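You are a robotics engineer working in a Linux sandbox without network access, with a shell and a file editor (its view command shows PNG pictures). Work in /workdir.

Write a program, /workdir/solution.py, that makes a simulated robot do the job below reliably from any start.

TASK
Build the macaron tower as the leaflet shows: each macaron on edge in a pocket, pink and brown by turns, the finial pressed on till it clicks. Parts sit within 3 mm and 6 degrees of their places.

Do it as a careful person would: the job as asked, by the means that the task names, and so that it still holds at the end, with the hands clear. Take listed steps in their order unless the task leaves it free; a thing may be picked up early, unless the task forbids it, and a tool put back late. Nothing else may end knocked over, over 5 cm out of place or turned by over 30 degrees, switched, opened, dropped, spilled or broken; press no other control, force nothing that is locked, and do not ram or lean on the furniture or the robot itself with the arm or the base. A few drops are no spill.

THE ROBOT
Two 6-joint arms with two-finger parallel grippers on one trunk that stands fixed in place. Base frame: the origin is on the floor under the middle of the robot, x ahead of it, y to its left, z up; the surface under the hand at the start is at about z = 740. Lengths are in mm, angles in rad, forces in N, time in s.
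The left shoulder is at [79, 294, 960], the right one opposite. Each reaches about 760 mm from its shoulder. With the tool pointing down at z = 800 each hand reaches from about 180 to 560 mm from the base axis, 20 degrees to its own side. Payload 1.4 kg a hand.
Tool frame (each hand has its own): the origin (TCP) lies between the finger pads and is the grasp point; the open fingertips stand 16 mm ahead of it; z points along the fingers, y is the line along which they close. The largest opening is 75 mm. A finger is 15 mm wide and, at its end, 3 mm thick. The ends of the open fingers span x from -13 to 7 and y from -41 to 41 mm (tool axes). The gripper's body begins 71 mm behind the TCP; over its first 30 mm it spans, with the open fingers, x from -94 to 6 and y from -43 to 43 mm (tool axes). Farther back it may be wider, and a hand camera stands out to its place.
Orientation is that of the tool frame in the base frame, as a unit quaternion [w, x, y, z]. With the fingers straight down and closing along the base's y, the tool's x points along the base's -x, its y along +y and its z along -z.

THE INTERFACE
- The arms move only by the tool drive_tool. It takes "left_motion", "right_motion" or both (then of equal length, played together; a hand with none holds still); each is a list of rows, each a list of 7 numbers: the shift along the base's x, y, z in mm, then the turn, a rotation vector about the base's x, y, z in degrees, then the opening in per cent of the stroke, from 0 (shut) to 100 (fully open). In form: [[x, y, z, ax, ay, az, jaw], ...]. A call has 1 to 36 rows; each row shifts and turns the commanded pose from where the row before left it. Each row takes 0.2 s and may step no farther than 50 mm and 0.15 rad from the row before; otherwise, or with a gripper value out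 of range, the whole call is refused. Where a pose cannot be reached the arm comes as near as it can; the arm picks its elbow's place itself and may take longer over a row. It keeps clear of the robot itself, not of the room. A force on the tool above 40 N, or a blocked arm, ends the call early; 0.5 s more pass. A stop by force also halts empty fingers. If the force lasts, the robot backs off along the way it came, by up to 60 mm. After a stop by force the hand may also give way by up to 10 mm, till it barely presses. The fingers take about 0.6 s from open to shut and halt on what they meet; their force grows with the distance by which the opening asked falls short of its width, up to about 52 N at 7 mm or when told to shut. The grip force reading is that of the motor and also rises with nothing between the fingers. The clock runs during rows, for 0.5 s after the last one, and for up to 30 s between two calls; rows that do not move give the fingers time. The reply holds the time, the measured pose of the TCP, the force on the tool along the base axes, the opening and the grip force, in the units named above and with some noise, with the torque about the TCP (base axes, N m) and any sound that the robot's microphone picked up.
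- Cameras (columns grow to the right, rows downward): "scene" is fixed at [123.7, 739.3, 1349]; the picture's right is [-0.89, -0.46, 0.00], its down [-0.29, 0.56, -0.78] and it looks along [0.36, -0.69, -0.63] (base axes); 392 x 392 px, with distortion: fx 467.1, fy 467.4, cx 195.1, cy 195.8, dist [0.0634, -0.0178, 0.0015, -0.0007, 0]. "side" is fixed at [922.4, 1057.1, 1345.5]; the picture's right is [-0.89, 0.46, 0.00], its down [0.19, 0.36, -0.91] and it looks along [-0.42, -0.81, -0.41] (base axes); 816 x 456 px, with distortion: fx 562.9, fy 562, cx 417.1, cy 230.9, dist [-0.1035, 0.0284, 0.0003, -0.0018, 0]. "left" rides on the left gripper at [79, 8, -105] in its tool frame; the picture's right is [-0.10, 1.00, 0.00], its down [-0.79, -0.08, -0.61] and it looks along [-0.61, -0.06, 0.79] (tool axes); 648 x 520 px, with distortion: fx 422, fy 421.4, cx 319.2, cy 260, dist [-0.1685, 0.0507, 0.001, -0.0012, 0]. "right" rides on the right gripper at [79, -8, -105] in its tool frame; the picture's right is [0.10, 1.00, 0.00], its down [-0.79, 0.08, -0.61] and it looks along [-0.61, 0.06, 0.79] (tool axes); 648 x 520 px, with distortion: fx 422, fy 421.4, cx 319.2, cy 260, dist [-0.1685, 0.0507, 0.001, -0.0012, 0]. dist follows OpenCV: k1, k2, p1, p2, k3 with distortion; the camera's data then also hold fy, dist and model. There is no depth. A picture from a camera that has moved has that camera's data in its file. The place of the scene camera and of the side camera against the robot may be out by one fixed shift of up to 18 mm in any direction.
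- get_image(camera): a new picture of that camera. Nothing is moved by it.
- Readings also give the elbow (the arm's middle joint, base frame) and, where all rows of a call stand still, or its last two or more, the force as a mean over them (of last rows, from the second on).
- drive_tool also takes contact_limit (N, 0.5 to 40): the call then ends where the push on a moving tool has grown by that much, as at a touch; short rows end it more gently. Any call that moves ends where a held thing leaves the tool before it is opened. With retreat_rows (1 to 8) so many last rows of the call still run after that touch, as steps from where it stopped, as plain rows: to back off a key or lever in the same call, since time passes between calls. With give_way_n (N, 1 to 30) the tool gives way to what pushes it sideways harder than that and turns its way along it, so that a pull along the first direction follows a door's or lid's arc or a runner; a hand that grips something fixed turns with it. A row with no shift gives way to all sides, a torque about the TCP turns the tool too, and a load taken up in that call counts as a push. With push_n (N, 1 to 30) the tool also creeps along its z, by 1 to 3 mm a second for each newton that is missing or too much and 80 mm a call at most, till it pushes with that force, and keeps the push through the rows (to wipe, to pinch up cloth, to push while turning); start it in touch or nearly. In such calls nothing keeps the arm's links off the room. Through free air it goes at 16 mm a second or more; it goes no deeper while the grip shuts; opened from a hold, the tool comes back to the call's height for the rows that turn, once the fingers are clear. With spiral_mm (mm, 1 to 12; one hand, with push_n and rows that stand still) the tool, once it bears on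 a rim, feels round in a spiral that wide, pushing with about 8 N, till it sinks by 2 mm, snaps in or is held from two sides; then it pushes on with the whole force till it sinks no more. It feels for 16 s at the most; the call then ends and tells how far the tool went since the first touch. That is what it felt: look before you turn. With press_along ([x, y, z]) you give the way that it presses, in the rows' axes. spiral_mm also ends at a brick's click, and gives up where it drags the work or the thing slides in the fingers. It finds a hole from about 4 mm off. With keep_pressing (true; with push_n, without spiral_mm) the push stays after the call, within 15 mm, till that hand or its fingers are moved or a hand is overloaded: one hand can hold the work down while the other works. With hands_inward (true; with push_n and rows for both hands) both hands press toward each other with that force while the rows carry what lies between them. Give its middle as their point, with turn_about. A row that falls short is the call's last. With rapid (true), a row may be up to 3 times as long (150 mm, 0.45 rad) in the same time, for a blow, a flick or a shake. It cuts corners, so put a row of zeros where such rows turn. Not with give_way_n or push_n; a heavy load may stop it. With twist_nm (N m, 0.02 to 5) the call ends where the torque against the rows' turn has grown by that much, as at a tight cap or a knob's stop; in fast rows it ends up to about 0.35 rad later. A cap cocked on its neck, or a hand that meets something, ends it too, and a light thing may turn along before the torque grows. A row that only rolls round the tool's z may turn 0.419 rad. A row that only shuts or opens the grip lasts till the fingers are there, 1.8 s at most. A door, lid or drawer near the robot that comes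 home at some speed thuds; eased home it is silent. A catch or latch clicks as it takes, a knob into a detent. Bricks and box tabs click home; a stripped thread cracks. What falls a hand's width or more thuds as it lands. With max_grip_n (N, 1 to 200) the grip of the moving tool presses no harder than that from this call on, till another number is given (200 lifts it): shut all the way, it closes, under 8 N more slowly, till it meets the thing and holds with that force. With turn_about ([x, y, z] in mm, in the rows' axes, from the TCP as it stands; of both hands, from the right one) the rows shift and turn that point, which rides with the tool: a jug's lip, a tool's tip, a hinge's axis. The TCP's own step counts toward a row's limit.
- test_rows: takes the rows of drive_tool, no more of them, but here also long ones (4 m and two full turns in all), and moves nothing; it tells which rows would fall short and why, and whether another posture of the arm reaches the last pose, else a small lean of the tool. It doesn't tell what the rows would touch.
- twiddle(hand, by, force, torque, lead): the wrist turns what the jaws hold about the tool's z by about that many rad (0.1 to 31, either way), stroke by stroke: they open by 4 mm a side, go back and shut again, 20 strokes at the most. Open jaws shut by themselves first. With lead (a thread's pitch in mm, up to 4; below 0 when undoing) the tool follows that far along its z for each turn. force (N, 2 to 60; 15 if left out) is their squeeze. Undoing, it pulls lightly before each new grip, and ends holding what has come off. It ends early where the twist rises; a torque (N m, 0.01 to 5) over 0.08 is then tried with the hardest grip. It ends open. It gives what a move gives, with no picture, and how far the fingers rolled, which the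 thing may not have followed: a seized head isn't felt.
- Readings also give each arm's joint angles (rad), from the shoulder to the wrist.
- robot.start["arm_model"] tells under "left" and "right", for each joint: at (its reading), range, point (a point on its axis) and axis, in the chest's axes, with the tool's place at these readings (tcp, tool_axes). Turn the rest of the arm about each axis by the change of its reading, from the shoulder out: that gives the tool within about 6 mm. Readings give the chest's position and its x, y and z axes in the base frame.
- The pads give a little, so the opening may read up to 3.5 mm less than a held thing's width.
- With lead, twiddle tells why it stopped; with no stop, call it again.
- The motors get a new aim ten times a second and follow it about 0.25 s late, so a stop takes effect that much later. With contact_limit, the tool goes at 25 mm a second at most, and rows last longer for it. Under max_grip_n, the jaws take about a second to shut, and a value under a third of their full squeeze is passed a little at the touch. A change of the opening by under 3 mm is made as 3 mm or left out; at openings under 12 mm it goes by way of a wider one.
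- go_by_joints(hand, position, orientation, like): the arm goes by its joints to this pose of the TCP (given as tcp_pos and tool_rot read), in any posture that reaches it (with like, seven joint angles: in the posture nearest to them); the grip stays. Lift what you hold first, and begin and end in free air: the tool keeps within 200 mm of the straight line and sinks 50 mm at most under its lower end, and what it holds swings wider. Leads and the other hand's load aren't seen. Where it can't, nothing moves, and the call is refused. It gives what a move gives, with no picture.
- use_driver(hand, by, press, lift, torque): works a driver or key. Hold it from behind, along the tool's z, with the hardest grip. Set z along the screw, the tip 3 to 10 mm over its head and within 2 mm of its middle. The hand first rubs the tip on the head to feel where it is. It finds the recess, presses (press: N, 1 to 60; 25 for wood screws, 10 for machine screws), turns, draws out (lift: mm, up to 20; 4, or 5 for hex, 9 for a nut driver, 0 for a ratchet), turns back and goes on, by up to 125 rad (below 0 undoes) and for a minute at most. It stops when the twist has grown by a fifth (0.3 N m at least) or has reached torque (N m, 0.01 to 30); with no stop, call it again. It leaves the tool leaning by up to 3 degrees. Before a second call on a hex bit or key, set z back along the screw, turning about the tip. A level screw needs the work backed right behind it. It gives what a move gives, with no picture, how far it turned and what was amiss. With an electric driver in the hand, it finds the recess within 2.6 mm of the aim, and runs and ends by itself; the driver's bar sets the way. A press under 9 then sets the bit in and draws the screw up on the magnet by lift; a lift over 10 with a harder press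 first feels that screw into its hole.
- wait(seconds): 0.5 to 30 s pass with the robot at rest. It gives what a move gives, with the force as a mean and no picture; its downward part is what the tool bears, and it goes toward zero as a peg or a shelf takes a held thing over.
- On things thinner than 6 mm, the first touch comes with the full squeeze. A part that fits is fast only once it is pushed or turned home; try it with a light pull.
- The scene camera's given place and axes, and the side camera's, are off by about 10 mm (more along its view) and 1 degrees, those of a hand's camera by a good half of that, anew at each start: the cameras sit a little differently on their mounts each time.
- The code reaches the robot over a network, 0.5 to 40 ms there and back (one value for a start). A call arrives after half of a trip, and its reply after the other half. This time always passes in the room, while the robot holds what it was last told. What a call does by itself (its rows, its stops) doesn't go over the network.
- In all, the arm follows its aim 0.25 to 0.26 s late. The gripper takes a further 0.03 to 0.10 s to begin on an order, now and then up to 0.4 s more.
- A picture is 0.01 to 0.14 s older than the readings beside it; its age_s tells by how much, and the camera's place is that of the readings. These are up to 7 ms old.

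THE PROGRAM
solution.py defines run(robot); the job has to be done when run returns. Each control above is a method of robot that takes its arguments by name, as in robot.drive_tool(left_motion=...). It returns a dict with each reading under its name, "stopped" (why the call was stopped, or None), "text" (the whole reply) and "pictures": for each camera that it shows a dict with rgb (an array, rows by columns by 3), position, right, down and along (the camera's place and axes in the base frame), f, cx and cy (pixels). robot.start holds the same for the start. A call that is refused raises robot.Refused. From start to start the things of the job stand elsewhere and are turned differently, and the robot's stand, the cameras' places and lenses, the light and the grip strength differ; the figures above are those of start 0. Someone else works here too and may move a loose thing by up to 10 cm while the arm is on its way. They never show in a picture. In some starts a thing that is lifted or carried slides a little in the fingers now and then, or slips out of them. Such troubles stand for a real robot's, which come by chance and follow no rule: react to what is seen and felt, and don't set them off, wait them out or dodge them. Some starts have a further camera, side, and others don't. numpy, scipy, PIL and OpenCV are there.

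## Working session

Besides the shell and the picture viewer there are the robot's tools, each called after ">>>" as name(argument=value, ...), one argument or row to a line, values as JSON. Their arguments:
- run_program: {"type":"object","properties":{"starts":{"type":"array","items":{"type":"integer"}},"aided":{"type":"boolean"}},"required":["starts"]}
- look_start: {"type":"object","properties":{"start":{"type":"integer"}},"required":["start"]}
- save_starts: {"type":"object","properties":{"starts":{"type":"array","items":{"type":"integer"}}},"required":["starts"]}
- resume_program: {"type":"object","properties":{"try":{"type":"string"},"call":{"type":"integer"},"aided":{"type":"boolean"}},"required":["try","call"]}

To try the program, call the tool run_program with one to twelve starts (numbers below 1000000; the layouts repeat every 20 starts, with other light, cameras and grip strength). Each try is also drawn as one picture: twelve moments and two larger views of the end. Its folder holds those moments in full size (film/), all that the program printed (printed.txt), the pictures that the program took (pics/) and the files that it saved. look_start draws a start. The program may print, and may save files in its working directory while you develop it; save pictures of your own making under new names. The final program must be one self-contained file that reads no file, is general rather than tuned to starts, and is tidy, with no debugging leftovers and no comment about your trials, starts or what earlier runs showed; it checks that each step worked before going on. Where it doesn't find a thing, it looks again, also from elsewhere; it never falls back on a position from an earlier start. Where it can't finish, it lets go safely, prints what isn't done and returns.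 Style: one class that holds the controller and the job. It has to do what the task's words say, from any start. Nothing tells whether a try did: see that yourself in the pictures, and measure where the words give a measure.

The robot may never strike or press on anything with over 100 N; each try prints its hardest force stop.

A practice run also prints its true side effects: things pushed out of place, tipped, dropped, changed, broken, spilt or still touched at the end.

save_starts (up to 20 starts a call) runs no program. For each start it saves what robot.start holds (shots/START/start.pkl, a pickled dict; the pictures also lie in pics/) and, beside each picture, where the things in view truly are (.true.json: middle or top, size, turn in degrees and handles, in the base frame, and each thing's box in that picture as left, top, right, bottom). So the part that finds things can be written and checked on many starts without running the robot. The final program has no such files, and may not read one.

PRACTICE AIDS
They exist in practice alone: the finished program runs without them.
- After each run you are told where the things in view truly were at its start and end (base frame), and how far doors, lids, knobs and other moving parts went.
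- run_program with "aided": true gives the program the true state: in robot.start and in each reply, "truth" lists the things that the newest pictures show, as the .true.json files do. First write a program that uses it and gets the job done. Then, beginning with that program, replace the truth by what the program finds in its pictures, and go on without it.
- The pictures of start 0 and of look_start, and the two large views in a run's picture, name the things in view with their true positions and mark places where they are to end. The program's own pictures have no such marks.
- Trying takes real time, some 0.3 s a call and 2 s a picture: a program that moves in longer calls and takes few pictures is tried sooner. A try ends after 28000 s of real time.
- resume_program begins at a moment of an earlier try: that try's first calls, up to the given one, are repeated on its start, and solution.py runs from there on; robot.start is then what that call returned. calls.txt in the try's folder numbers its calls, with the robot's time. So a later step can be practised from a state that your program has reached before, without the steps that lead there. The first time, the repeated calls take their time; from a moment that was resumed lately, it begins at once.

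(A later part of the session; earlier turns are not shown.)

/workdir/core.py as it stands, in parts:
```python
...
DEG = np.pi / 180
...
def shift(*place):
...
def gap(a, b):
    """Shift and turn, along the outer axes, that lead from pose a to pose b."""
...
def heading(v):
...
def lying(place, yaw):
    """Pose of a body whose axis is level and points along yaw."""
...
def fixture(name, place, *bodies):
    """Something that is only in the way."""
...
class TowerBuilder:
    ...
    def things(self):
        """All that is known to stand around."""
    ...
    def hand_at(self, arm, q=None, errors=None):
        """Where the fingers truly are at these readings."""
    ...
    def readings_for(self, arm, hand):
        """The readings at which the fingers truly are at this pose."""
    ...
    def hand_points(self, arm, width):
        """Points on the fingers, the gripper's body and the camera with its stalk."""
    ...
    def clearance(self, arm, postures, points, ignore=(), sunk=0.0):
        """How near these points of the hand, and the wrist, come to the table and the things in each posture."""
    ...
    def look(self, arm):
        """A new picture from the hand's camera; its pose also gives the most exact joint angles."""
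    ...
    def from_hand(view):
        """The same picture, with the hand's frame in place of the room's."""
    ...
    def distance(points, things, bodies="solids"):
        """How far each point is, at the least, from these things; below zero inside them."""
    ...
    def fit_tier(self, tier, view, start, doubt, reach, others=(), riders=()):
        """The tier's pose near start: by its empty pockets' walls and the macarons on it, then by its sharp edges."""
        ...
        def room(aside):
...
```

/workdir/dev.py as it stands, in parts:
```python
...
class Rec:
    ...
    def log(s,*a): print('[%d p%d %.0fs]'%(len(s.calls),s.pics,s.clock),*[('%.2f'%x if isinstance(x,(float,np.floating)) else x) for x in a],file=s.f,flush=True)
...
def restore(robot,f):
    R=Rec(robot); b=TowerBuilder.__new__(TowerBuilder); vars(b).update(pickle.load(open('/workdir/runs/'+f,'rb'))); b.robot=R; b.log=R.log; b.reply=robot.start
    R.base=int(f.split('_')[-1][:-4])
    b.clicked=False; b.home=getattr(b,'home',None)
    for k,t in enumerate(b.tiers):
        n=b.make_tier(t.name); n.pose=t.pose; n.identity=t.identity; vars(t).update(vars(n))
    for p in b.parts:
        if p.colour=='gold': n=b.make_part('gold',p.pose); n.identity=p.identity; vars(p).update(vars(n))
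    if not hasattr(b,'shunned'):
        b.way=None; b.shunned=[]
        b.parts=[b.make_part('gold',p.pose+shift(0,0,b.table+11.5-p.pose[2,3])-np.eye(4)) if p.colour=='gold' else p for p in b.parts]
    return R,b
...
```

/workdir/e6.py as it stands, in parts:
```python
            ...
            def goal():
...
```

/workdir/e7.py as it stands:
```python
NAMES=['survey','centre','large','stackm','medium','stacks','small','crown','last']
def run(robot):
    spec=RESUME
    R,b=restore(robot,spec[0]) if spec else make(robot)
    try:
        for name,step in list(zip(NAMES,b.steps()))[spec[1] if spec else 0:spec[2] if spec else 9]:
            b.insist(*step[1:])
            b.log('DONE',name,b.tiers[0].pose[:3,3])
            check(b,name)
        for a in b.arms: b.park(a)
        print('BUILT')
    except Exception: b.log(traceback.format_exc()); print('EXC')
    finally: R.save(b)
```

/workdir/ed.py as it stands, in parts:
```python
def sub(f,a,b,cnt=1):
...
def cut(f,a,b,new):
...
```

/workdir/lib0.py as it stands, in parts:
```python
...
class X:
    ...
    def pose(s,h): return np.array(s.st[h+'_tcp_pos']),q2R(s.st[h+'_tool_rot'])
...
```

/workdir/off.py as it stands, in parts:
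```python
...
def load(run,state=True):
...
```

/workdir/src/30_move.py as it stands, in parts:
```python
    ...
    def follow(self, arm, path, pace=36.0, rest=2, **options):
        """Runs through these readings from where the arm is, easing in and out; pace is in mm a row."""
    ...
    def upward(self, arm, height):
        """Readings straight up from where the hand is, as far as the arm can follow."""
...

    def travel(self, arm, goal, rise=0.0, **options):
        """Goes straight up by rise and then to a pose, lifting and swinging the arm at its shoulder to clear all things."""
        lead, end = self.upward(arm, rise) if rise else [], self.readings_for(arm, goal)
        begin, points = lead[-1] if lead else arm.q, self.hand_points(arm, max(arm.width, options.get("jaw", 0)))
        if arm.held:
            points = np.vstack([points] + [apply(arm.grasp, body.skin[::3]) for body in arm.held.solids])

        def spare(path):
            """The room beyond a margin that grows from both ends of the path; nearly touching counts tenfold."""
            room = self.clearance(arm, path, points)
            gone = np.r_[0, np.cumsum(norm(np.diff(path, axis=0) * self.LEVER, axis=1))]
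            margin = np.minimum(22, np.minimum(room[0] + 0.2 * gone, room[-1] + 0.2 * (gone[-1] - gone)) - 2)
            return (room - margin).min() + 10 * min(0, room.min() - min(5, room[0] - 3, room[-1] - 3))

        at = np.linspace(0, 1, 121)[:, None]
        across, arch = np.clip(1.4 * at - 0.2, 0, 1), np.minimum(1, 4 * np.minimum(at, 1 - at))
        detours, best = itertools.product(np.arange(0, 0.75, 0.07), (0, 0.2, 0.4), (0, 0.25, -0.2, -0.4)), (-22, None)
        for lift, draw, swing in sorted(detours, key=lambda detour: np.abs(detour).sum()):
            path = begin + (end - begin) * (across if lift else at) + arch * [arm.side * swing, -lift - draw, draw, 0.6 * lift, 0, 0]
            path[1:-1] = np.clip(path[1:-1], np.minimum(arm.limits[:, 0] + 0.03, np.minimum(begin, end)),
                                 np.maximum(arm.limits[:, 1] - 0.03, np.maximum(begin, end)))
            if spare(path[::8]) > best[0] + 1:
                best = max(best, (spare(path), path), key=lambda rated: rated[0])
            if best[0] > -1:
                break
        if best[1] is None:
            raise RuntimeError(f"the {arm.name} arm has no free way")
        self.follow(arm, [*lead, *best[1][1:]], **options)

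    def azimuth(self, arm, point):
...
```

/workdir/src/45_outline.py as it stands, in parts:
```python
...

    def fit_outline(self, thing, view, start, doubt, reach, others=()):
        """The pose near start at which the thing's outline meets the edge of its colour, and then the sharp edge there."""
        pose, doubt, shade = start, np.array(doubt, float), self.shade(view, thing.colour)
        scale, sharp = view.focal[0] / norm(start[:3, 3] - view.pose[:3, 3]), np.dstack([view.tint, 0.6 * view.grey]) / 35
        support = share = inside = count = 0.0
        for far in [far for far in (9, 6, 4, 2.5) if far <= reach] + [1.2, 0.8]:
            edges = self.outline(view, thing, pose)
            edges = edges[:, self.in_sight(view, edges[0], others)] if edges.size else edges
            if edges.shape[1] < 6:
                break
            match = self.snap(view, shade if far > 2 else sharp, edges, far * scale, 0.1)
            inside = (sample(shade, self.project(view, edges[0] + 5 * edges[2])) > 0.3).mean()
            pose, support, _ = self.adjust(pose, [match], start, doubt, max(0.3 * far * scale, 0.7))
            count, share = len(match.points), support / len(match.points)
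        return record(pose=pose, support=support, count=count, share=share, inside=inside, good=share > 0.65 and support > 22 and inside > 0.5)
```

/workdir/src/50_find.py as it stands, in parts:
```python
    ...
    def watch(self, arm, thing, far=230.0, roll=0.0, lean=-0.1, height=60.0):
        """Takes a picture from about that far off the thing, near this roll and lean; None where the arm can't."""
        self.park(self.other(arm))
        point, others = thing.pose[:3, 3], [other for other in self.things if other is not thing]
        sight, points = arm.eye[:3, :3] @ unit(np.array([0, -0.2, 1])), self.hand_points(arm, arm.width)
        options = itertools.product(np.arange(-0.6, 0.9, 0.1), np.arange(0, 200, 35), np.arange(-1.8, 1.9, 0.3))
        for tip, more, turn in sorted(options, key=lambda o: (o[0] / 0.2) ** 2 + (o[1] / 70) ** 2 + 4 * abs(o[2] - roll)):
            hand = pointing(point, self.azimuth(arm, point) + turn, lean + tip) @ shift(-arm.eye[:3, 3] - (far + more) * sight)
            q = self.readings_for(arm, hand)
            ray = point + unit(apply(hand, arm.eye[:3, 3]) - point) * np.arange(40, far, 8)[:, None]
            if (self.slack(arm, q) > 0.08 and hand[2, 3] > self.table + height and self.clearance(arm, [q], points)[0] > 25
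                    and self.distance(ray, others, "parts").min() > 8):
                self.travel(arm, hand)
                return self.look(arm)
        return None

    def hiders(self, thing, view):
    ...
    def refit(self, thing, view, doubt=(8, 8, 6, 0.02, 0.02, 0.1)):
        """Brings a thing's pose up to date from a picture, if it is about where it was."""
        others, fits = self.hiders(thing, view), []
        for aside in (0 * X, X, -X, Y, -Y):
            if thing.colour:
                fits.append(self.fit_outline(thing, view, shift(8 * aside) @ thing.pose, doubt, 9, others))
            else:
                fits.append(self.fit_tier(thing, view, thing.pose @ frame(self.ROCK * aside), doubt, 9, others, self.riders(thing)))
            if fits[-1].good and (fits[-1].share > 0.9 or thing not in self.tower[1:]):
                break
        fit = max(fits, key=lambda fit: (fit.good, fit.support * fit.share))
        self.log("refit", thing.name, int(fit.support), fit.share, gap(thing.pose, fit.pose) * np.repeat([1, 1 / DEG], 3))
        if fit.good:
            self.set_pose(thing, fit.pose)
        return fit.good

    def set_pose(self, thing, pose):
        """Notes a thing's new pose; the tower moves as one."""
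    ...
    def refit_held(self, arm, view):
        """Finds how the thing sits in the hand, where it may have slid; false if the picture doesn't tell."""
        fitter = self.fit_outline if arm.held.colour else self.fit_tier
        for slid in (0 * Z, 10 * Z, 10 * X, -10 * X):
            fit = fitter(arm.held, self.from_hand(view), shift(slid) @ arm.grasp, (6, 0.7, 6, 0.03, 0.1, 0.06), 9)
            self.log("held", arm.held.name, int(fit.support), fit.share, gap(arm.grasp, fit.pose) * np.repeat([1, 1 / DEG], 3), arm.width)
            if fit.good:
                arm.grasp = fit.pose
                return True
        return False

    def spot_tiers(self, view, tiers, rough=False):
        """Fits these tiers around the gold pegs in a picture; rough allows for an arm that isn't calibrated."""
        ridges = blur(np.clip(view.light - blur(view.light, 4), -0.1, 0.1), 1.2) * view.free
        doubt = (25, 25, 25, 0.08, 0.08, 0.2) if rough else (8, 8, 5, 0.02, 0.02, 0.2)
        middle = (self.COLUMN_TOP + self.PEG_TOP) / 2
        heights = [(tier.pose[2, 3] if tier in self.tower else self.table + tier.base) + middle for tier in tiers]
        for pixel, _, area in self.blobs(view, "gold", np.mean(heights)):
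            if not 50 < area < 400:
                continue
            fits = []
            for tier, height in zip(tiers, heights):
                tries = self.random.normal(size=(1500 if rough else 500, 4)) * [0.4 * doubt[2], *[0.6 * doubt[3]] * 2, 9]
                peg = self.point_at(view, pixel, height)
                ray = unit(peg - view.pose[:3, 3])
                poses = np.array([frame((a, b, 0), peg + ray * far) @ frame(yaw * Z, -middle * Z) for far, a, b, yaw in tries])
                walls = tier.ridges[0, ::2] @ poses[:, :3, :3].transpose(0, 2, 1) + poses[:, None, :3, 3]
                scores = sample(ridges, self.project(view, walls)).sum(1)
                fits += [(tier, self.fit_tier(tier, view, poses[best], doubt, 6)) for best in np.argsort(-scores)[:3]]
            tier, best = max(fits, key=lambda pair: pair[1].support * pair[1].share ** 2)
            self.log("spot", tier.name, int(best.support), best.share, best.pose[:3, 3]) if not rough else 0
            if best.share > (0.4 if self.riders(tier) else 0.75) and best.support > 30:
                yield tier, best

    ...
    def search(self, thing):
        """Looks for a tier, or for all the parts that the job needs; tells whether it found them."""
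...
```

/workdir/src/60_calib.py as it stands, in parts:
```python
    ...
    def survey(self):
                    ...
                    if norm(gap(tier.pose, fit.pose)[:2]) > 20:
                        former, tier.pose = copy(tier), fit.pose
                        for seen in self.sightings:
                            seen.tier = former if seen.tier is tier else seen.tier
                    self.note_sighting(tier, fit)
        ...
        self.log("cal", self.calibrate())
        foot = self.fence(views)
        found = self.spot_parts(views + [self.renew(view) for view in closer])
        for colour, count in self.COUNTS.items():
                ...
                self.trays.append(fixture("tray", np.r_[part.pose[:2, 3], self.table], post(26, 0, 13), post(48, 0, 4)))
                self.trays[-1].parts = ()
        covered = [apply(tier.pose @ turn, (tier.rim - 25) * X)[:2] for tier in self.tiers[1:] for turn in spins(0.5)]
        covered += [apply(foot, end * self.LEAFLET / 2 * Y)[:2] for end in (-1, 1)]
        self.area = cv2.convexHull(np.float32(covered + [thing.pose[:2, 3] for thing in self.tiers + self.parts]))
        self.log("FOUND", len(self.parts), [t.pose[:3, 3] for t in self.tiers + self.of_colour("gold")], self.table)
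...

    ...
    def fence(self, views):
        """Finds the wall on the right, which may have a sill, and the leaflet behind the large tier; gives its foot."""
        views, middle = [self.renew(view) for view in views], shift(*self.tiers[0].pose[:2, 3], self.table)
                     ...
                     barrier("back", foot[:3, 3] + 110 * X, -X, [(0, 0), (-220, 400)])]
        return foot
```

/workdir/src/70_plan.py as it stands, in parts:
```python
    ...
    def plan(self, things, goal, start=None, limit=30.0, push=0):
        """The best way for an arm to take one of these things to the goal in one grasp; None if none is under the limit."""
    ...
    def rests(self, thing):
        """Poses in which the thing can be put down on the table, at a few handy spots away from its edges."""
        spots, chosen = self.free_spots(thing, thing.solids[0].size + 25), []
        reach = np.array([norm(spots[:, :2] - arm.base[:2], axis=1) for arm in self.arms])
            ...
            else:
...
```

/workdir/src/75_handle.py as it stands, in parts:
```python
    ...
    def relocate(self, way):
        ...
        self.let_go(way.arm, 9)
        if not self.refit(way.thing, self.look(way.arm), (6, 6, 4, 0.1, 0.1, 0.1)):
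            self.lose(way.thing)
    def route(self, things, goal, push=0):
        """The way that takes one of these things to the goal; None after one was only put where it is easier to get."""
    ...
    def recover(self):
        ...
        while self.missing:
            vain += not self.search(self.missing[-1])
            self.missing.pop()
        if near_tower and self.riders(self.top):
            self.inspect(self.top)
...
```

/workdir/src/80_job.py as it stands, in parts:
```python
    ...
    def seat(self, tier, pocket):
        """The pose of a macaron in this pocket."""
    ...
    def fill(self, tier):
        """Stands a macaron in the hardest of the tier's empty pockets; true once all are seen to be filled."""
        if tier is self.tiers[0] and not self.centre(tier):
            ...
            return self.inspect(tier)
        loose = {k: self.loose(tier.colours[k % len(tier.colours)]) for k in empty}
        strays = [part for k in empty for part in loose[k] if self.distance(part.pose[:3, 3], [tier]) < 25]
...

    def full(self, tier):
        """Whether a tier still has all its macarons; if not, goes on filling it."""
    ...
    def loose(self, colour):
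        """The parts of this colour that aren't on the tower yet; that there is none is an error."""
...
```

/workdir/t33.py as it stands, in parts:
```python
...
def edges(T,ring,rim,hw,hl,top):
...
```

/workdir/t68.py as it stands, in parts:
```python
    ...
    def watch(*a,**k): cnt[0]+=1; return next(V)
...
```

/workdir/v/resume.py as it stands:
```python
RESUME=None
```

View /workdir/v/a.jpg

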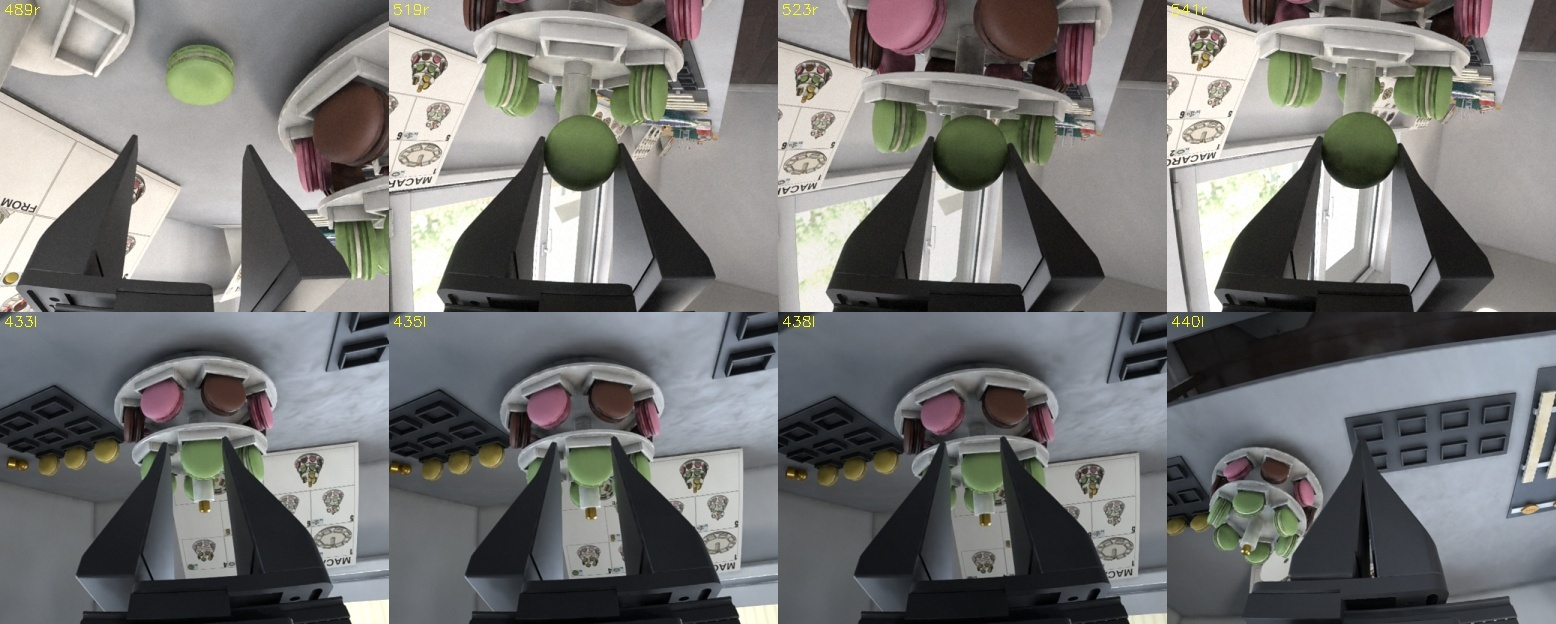

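```bash
cd /workdir && cat > t70.py <<'E'
from t53 import *
b=load('033_start5'); b.log=lambda *a:0; arm=b.right
print(arm.q,b.hand_at(arm)[:3,3],b.room[1].pose[1,3]+1e6)
pts=b.hand_points(arm,arm.width)
def tr(arm,goal,**k):
    q=b.readings_for(arm,goal); print('goal',q,goal[:3,3])
    for s in np.linspace(0,1,9):
        p=arm.q+(q-arm.q)*s
        d=sorted((round(float(b.clearance(arm,[p],pts,[o for o in b.things if o is not t])[0])),t.name) for t in b.things); print(round(s,2),d[:2])
b.travel=tr; b.look=lambda a:1; b.park=lambda a:0
b.watch(arm,fixture('s',np.array([267,-382,757.])),240,-1.4,.25,height=90)
E
python3 t70.py
```

```text
[-0.46 -0.22  2.46  0.85  1.54 -0.46] [ 216.16 -380.25  867.14] -636.8335567564936
goal [-0.14 -0.04  2.33  0.98  1.84  1.69] [ 280.54 -322.95  860.13]
0.0 [(29, 'shoulder'), (84, 'crossbar')]
0.12 [(0, 'shoulder'), (60, 'crossbar')]
0.25 [(-1, 'shoulder'), (60, 'crossbar')]
0.38 [(20, 'shoulder'), (61, 'crossbar')]
0.5 [(59, 'shoulder'), (61, 'crossbar')]
0.62 [(87, 'crossbar'), (108, 'back')]
0.75 [(106, 'back'), (106, 'brown macaron')]
0.88 [(104, 'back'), (104, 'brown macaron')]
1.0 [(102, 'back'), (102, 'brown macaron')]
```

```bash
cd /workdir
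cat > /tmp/p5.py <<'E'
from ed import *
sub('src/30_move.py','''    def travel(self, arm, goal, rise=0.0, **options):
        """Goes straight up by rise and then to a pose, lifting and swinging the arm at its shoulder to clear all things."""
        lead, end = self.upward(arm, rise) if rise else [], self.readings_for(arm, goal)
        begin, points = lead[-1] if lead else arm.q, self.hand_points(arm, max(arm.width, options.get("jaw", 0)))
''','''    def travel(self, arm, goal, rise=0.0, **options):
        """Goes straight up by rise and then to a pose."""
        lead = self.upward(arm, rise) if rise else []
        path = self.find_path(arm, lead[-1] if lead else arm.q, self.readings_for(arm, goal), options.get("jaw", 0))
        if path is None:
            raise RuntimeError(f"the {arm.name} arm has no free way")
        self.follow(arm, [*lead, *path[1:]], **options)

    def find_path(self, arm, begin, end, jaw=0.0):
        """Readings from one posture to another, with the arm lifted and swung at its shoulder to clear all things; or None."""
        points = self.hand_points(arm, max(arm.width, jaw))
''')
sub('src/30_move.py','(0, 0.2, 0.4), (0, 0.25','(0, 0.2, 0.4, -0.3), (0, 0.25')
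sub('src/30_move.py','''        if best[1] is None:
            raise RuntimeError(f"the {arm.name} arm has no free way")
        self.follow(arm, [*lead, *best[1][1:]], **options)
''','''        return best[1]
''')
sub('src/50_find.py','''                self.travel(arm, hand)
                return self.look(arm)
        return None
''','''                path = self.find_path(arm, arm.q, q)
                if path is not None:
                    self.follow(arm, path[1:])
                    return self.look(arm)
        return None
''')
sub('src/75_handle.py','''            vain += not self.search(self.missing[-1])
            self.missing.pop()
''','''            vain += not self.search(self.missing.pop())
''')
sub('src/45_outline.py','''    def fit_outline(self, thing, view, start, doubt, reach, others=()):
        """The pose near start at which the thing's outline meets the edge of its colour, and then the sharp edge there."""''','''    def fit_outline(self, thing, view, start, doubt, reach, others=(), by_colour=True):
        """The pose near start at which the thing's outline meets the edge of its colour, and then the sharp edge there."""''')
sub('src/45_outline.py','shade if far > 2 else sharp','shade if far > 2 and by_colour else sharp')
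cut('src/50_find.py','        fitter = self.fit_outline if','    def spot_tiers','''        held, view, doubt = arm.held, self.from_hand(view), (6, 0.7, 6, 0.03, 0.1, 0.06)
        for slid in (0 * Z, None, 10 * Z, 10 * X, -10 * X):
            if not held.colour:
                fit = self.fit_tier(held, view, shift(5 * Z if slid is None else slid) @ arm.grasp, doubt, 9)
            elif slid is None:
                fit = self.fit_outline(held, view, arm.grasp, doubt, 4, by_colour=False)
            else:
                fit = self.fit_outline(held, view, shift(slid) @ arm.grasp, doubt, 9)
            self.log("held", arm.held.name, int(fit.support), fit.share, gap(arm.grasp, fit.pose) * np.repeat([1, 1 / DEG], 3), arm.width)
            if fit.good:
                arm.grasp = fit.pose
                return True
        return False

''')
sub('src/50_find.py','''            if fits[-1].good and (fits[-1].share > 0.9 or thing not in self.tower[1:]):''','''            if fits[-1].good and (fits[-1].share > 0.9 or not thing.colour and thing not in self.tower[1:]):''')
sub('src/50_find.py','''        """Brings a thing's pose up to date from a picture, if it is about where it was."""''','''        """Brings a thing's pose up to date from a picture, if it is about where it was; tells how well it fits, or 0."""''')
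sub('src/50_find.py','''            self.set_pose(thing, fit.pose)
        return fit.good
''','''            self.set_pose(thing, fit.pose)
        return fit.good * fit.share
''')
sub('src/75_handle.py','''        if not self.refit(way.thing, self.look(way.arm), (6, 6, 4, 0.1, 0.1, 0.1)):''','''        if self.refit(way.thing, self.look(way.arm), (6, 6, 4, 0.1, 0.1, 0.1)) < 0.85:''')
sub('src/60_calib.py','''        foot = self.fence(views)
''','''        foot, wall = self.fence(views)
''')
sub('src/60_calib.py','''                self.trays[-1].parts = ()
''','''                self.trays[-1].parts = ()
                self.trays[-1].slot = self.trays[-1].pose @ lying((self.TRAY_FLOOR + self.RADIUS) * Z, heading(part.pose[:, 2]))
''')
sub('src/60_calib.py','''        self.area = cv2''','''        covered += [(thing.pose[0, 3], wall[1, 3] + 110) for thing in self.trays + self.tiers]
        self.area = cv2''')
sub('src/60_calib.py','''and the leaflet behind the large tier; gives its foot."""''','''and the leaflet behind the large tier; gives their feet."""''')
sub('src/60_calib.py','''        return foot
''','''        return foot, side
''')
sub('src/70_plan.py','''        """Poses in which the thing can be put down on the table, at a few handy spots away from its edges."""
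''','''        """Poses in which the thing can be put down: in an empty slot of a tray, or at a few handy spots on the table."""
        others = [part for part in self.parts if part is not thing]
        slots = [tray.slot for tray in self.trays if self.distance(tray.slot[:3, 3], others) > 26 and "macaron" in thing.name]
        for arm in self.arms:
            yield from sorted(slots, key=lambda slot: abs(norm((slot[:3, 3] - arm.base)[:2]) - 370))[:3]
''')
cut('src/80_job.py','        loose = {k: self.loose(','    def full(','''        pocket, macarons = self.choose(tier, empty)
        way = self.route(macarons, self.seat(tier, pocket))
        if way:
            self.stand(way, tier)
        return False

    def choose(self, tier, pockets):
        """The next pocket, and the macarons that may go there: the easiest for one that has fallen, else the hardest."""
        def cost(choice, otherwise=99):
            way = self.plan(choice[1], self.seat(tier, choice[0]))
            return way.cost if way else otherwise

        choices = [(k, self.loose(tier.colours[k % len(tier.colours)])) for k in pockets]
        singles = [(k, [part]) for k, parts in choices for part in parts]
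        strays = [(k, [part]) for k, (part,) in singles if self.distance(part.pose[:3, 3], [tier]) < 25]
        easiest = min(strays or [(k, [part]) for k, (part,) in singles if abs(part.pose[2, 2]) > 0.2], key=cost, default=None)
        return easiest if strays or easiest and cost(easiest) < 16 else max(choices, key=lambda choice: cost(choice, -1))

''')
sub('src/80_job.py','''"""Stands a macaron in the hardest of the tier's empty pockets;''','''"""Stands a macaron in one of the tier's empty pockets;''')
sub('dev.py',"    b.clicked=False;","    for t in b.trays:\n        if not hasattr(t,'slot'): t.slot=t.pose@lying(24.5*Z,0)\n    b.clicked=False;")
E
PYTHONPATH=/workdir python3 /tmp/p5.py && ./go.sh && cat > t71.py <<'E'
from t53 import *
b=load('033_start9'); b.log=print; arm=b.right
for t in b.trays: t.slot=t.pose@lying(24.5*Z,.05)
b.area=cv2.convexHull(np.float32(list(b.area.reshape(-1,2))+[(t.pose[0,3],b.room[1].pose[1,3]+1e6-25+110) for t in b.trays+b.tiers]))
g=[p for p in b.parts if p.colour=='green' and p not in b.tower][0]; b.shunned=[]
def reloc(w): print('RELOC',w.arm.name,round(w.cost,1),w.goal[:3,3],'tilt',np.arccos(abs(w.goal[2,2]))/DEG,'leans',[int(np.arccos(-h.hand[2,2])/DEG) for h in (w.take,w.put)]); w.thing.pose=w.goal
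b.relocate=reloc
def stand(w,t): print('STAND',w.arm.name,round(w.cost,1),[int(np.arccos(-h.hand[2,2])/DEG) for h in (w.take,w.put)]); w.thing.pose=None
b.stand=stand
for pos in ((520,-146),(609,-73),(676,-20),(600,200),(500,-420)):
    g.pose=shift(*pos,b.table+11); print(pos); t=time.time()
    for k in range(5):
        try: b.fill(b.tiers[1])
        except RuntimeError as e: print(e); b.parts+=[g]*(g not in b.parts)
        if g.pose is None: break
    print(time.time()-t)
E
export OMP_NUM_THREADS=1; timeout 550 python3 t71.py
```

```text
(520, -146)
RELOC right 18.2 [ 500.   -450.    762.12] tilt 90.0 leans [49, 40]
STAND right 0.3 [7, 0]
38.56988573074341
(609, -73)
RELOC right 16.1 [ 500.   -450.    762.12] tilt 90.0 leans [49, 40]
STAND right 0.3 [7, 0]
17.466320514678955
(676, -20)
RELOC right 18.1 [ 500.   -450.    762.12] tilt 90.0 leans [49, 40]
STAND right 0.3 [7, 0]
19.781126022338867
(600, 200)
RELOC left 15.7 [ 400.83 -186.46  766.12] tilt 90.0 leans [42, 47]
STAND right 0.1 [0, 0]
17.333887100219727
(500, -420)
RELOC right 16.1 [ 500.   -450.    762.12] tilt 90.0 leans [49, 40]
STAND right 0.3 [7, 0]
22.520840167999268
```

```bash
cd /workdir && ls && cat go.sh mk.sh && wc -l src/*
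```

```text
an5.py
an6.py
core.py
dbg.py
dev.py
dr.sh
e10.py
e5.py
e6.py
e7.py
e8.py
e9.py
ed.py
fit2.py
fit4.py
go.sh
kin.py
lay.py
lg.sh
lib0.py
m.py
mk.sh
off.py
old
pics
pl.py
r.sh
replay.py
rows.py
runs
sh.py
shots
sm.sh
solution.py
src
start0
t1.py
t10.py
t11.py
t12.py
t13.py
t14.py
t15.py
t16.py
t17.py
t18.py
t19.py
t2.py
t20.py
t21.py
t22.py
t23.py
t24.py
t25.py
t26.py
t27.py
t28.py
t29.py
t3.py
t30.py
t31.py
t32.py
t33.py
t4.py
t40.py
t41.py
t42.py
t43.py
t44.py
t45.py
t46.py
t47.py
t48.py
t49.py
t5.py
t50.py
t51.py
t52.py
t53.py
t54.py
t55.py
t56.py
t6.py
t60.py
t61.py
t62.py
t63.py
t64.py
t65.py
t66.py
t67.py
t68.py
t69.py
t7.py
t70.py
t71.py
t8.py
t9.py
v
vis0.py
#!/bin/bash
# usage: go.sh ['RUN/ck.pkl',from,to]
cd /workdir; echo "RESUME=${1:-None}" > v/resume.py; ./mk.sh dev.py v/resume.py e7.py
#!/bin/bash
# usage: mk.sh [extra files]  -> solution.py ; core.py is the class alone (for offline work)
cd /workdir; cat src/[0-8]*.py > core.py
if [ $# -gt 0 ]; then cat core.py "$@" > solution.py; else cat src/*.py > solution.py; fi
python3 -c "import ast;ast.parse(open('solution.py').read())"
  137 src/00_head.py
   53 src/10_const.py
   92 src/20_arm.py
  123 src/30_move.py
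  272 src/40_see.py
   36 src/45_outline.py
  254 src/50_find.py
  156 src/60_calib.py
  132 src/70_plan.py
  120 src/75_handle.py
  244 src/80_job.py
    4 src/90_run.py
 1623 total
```

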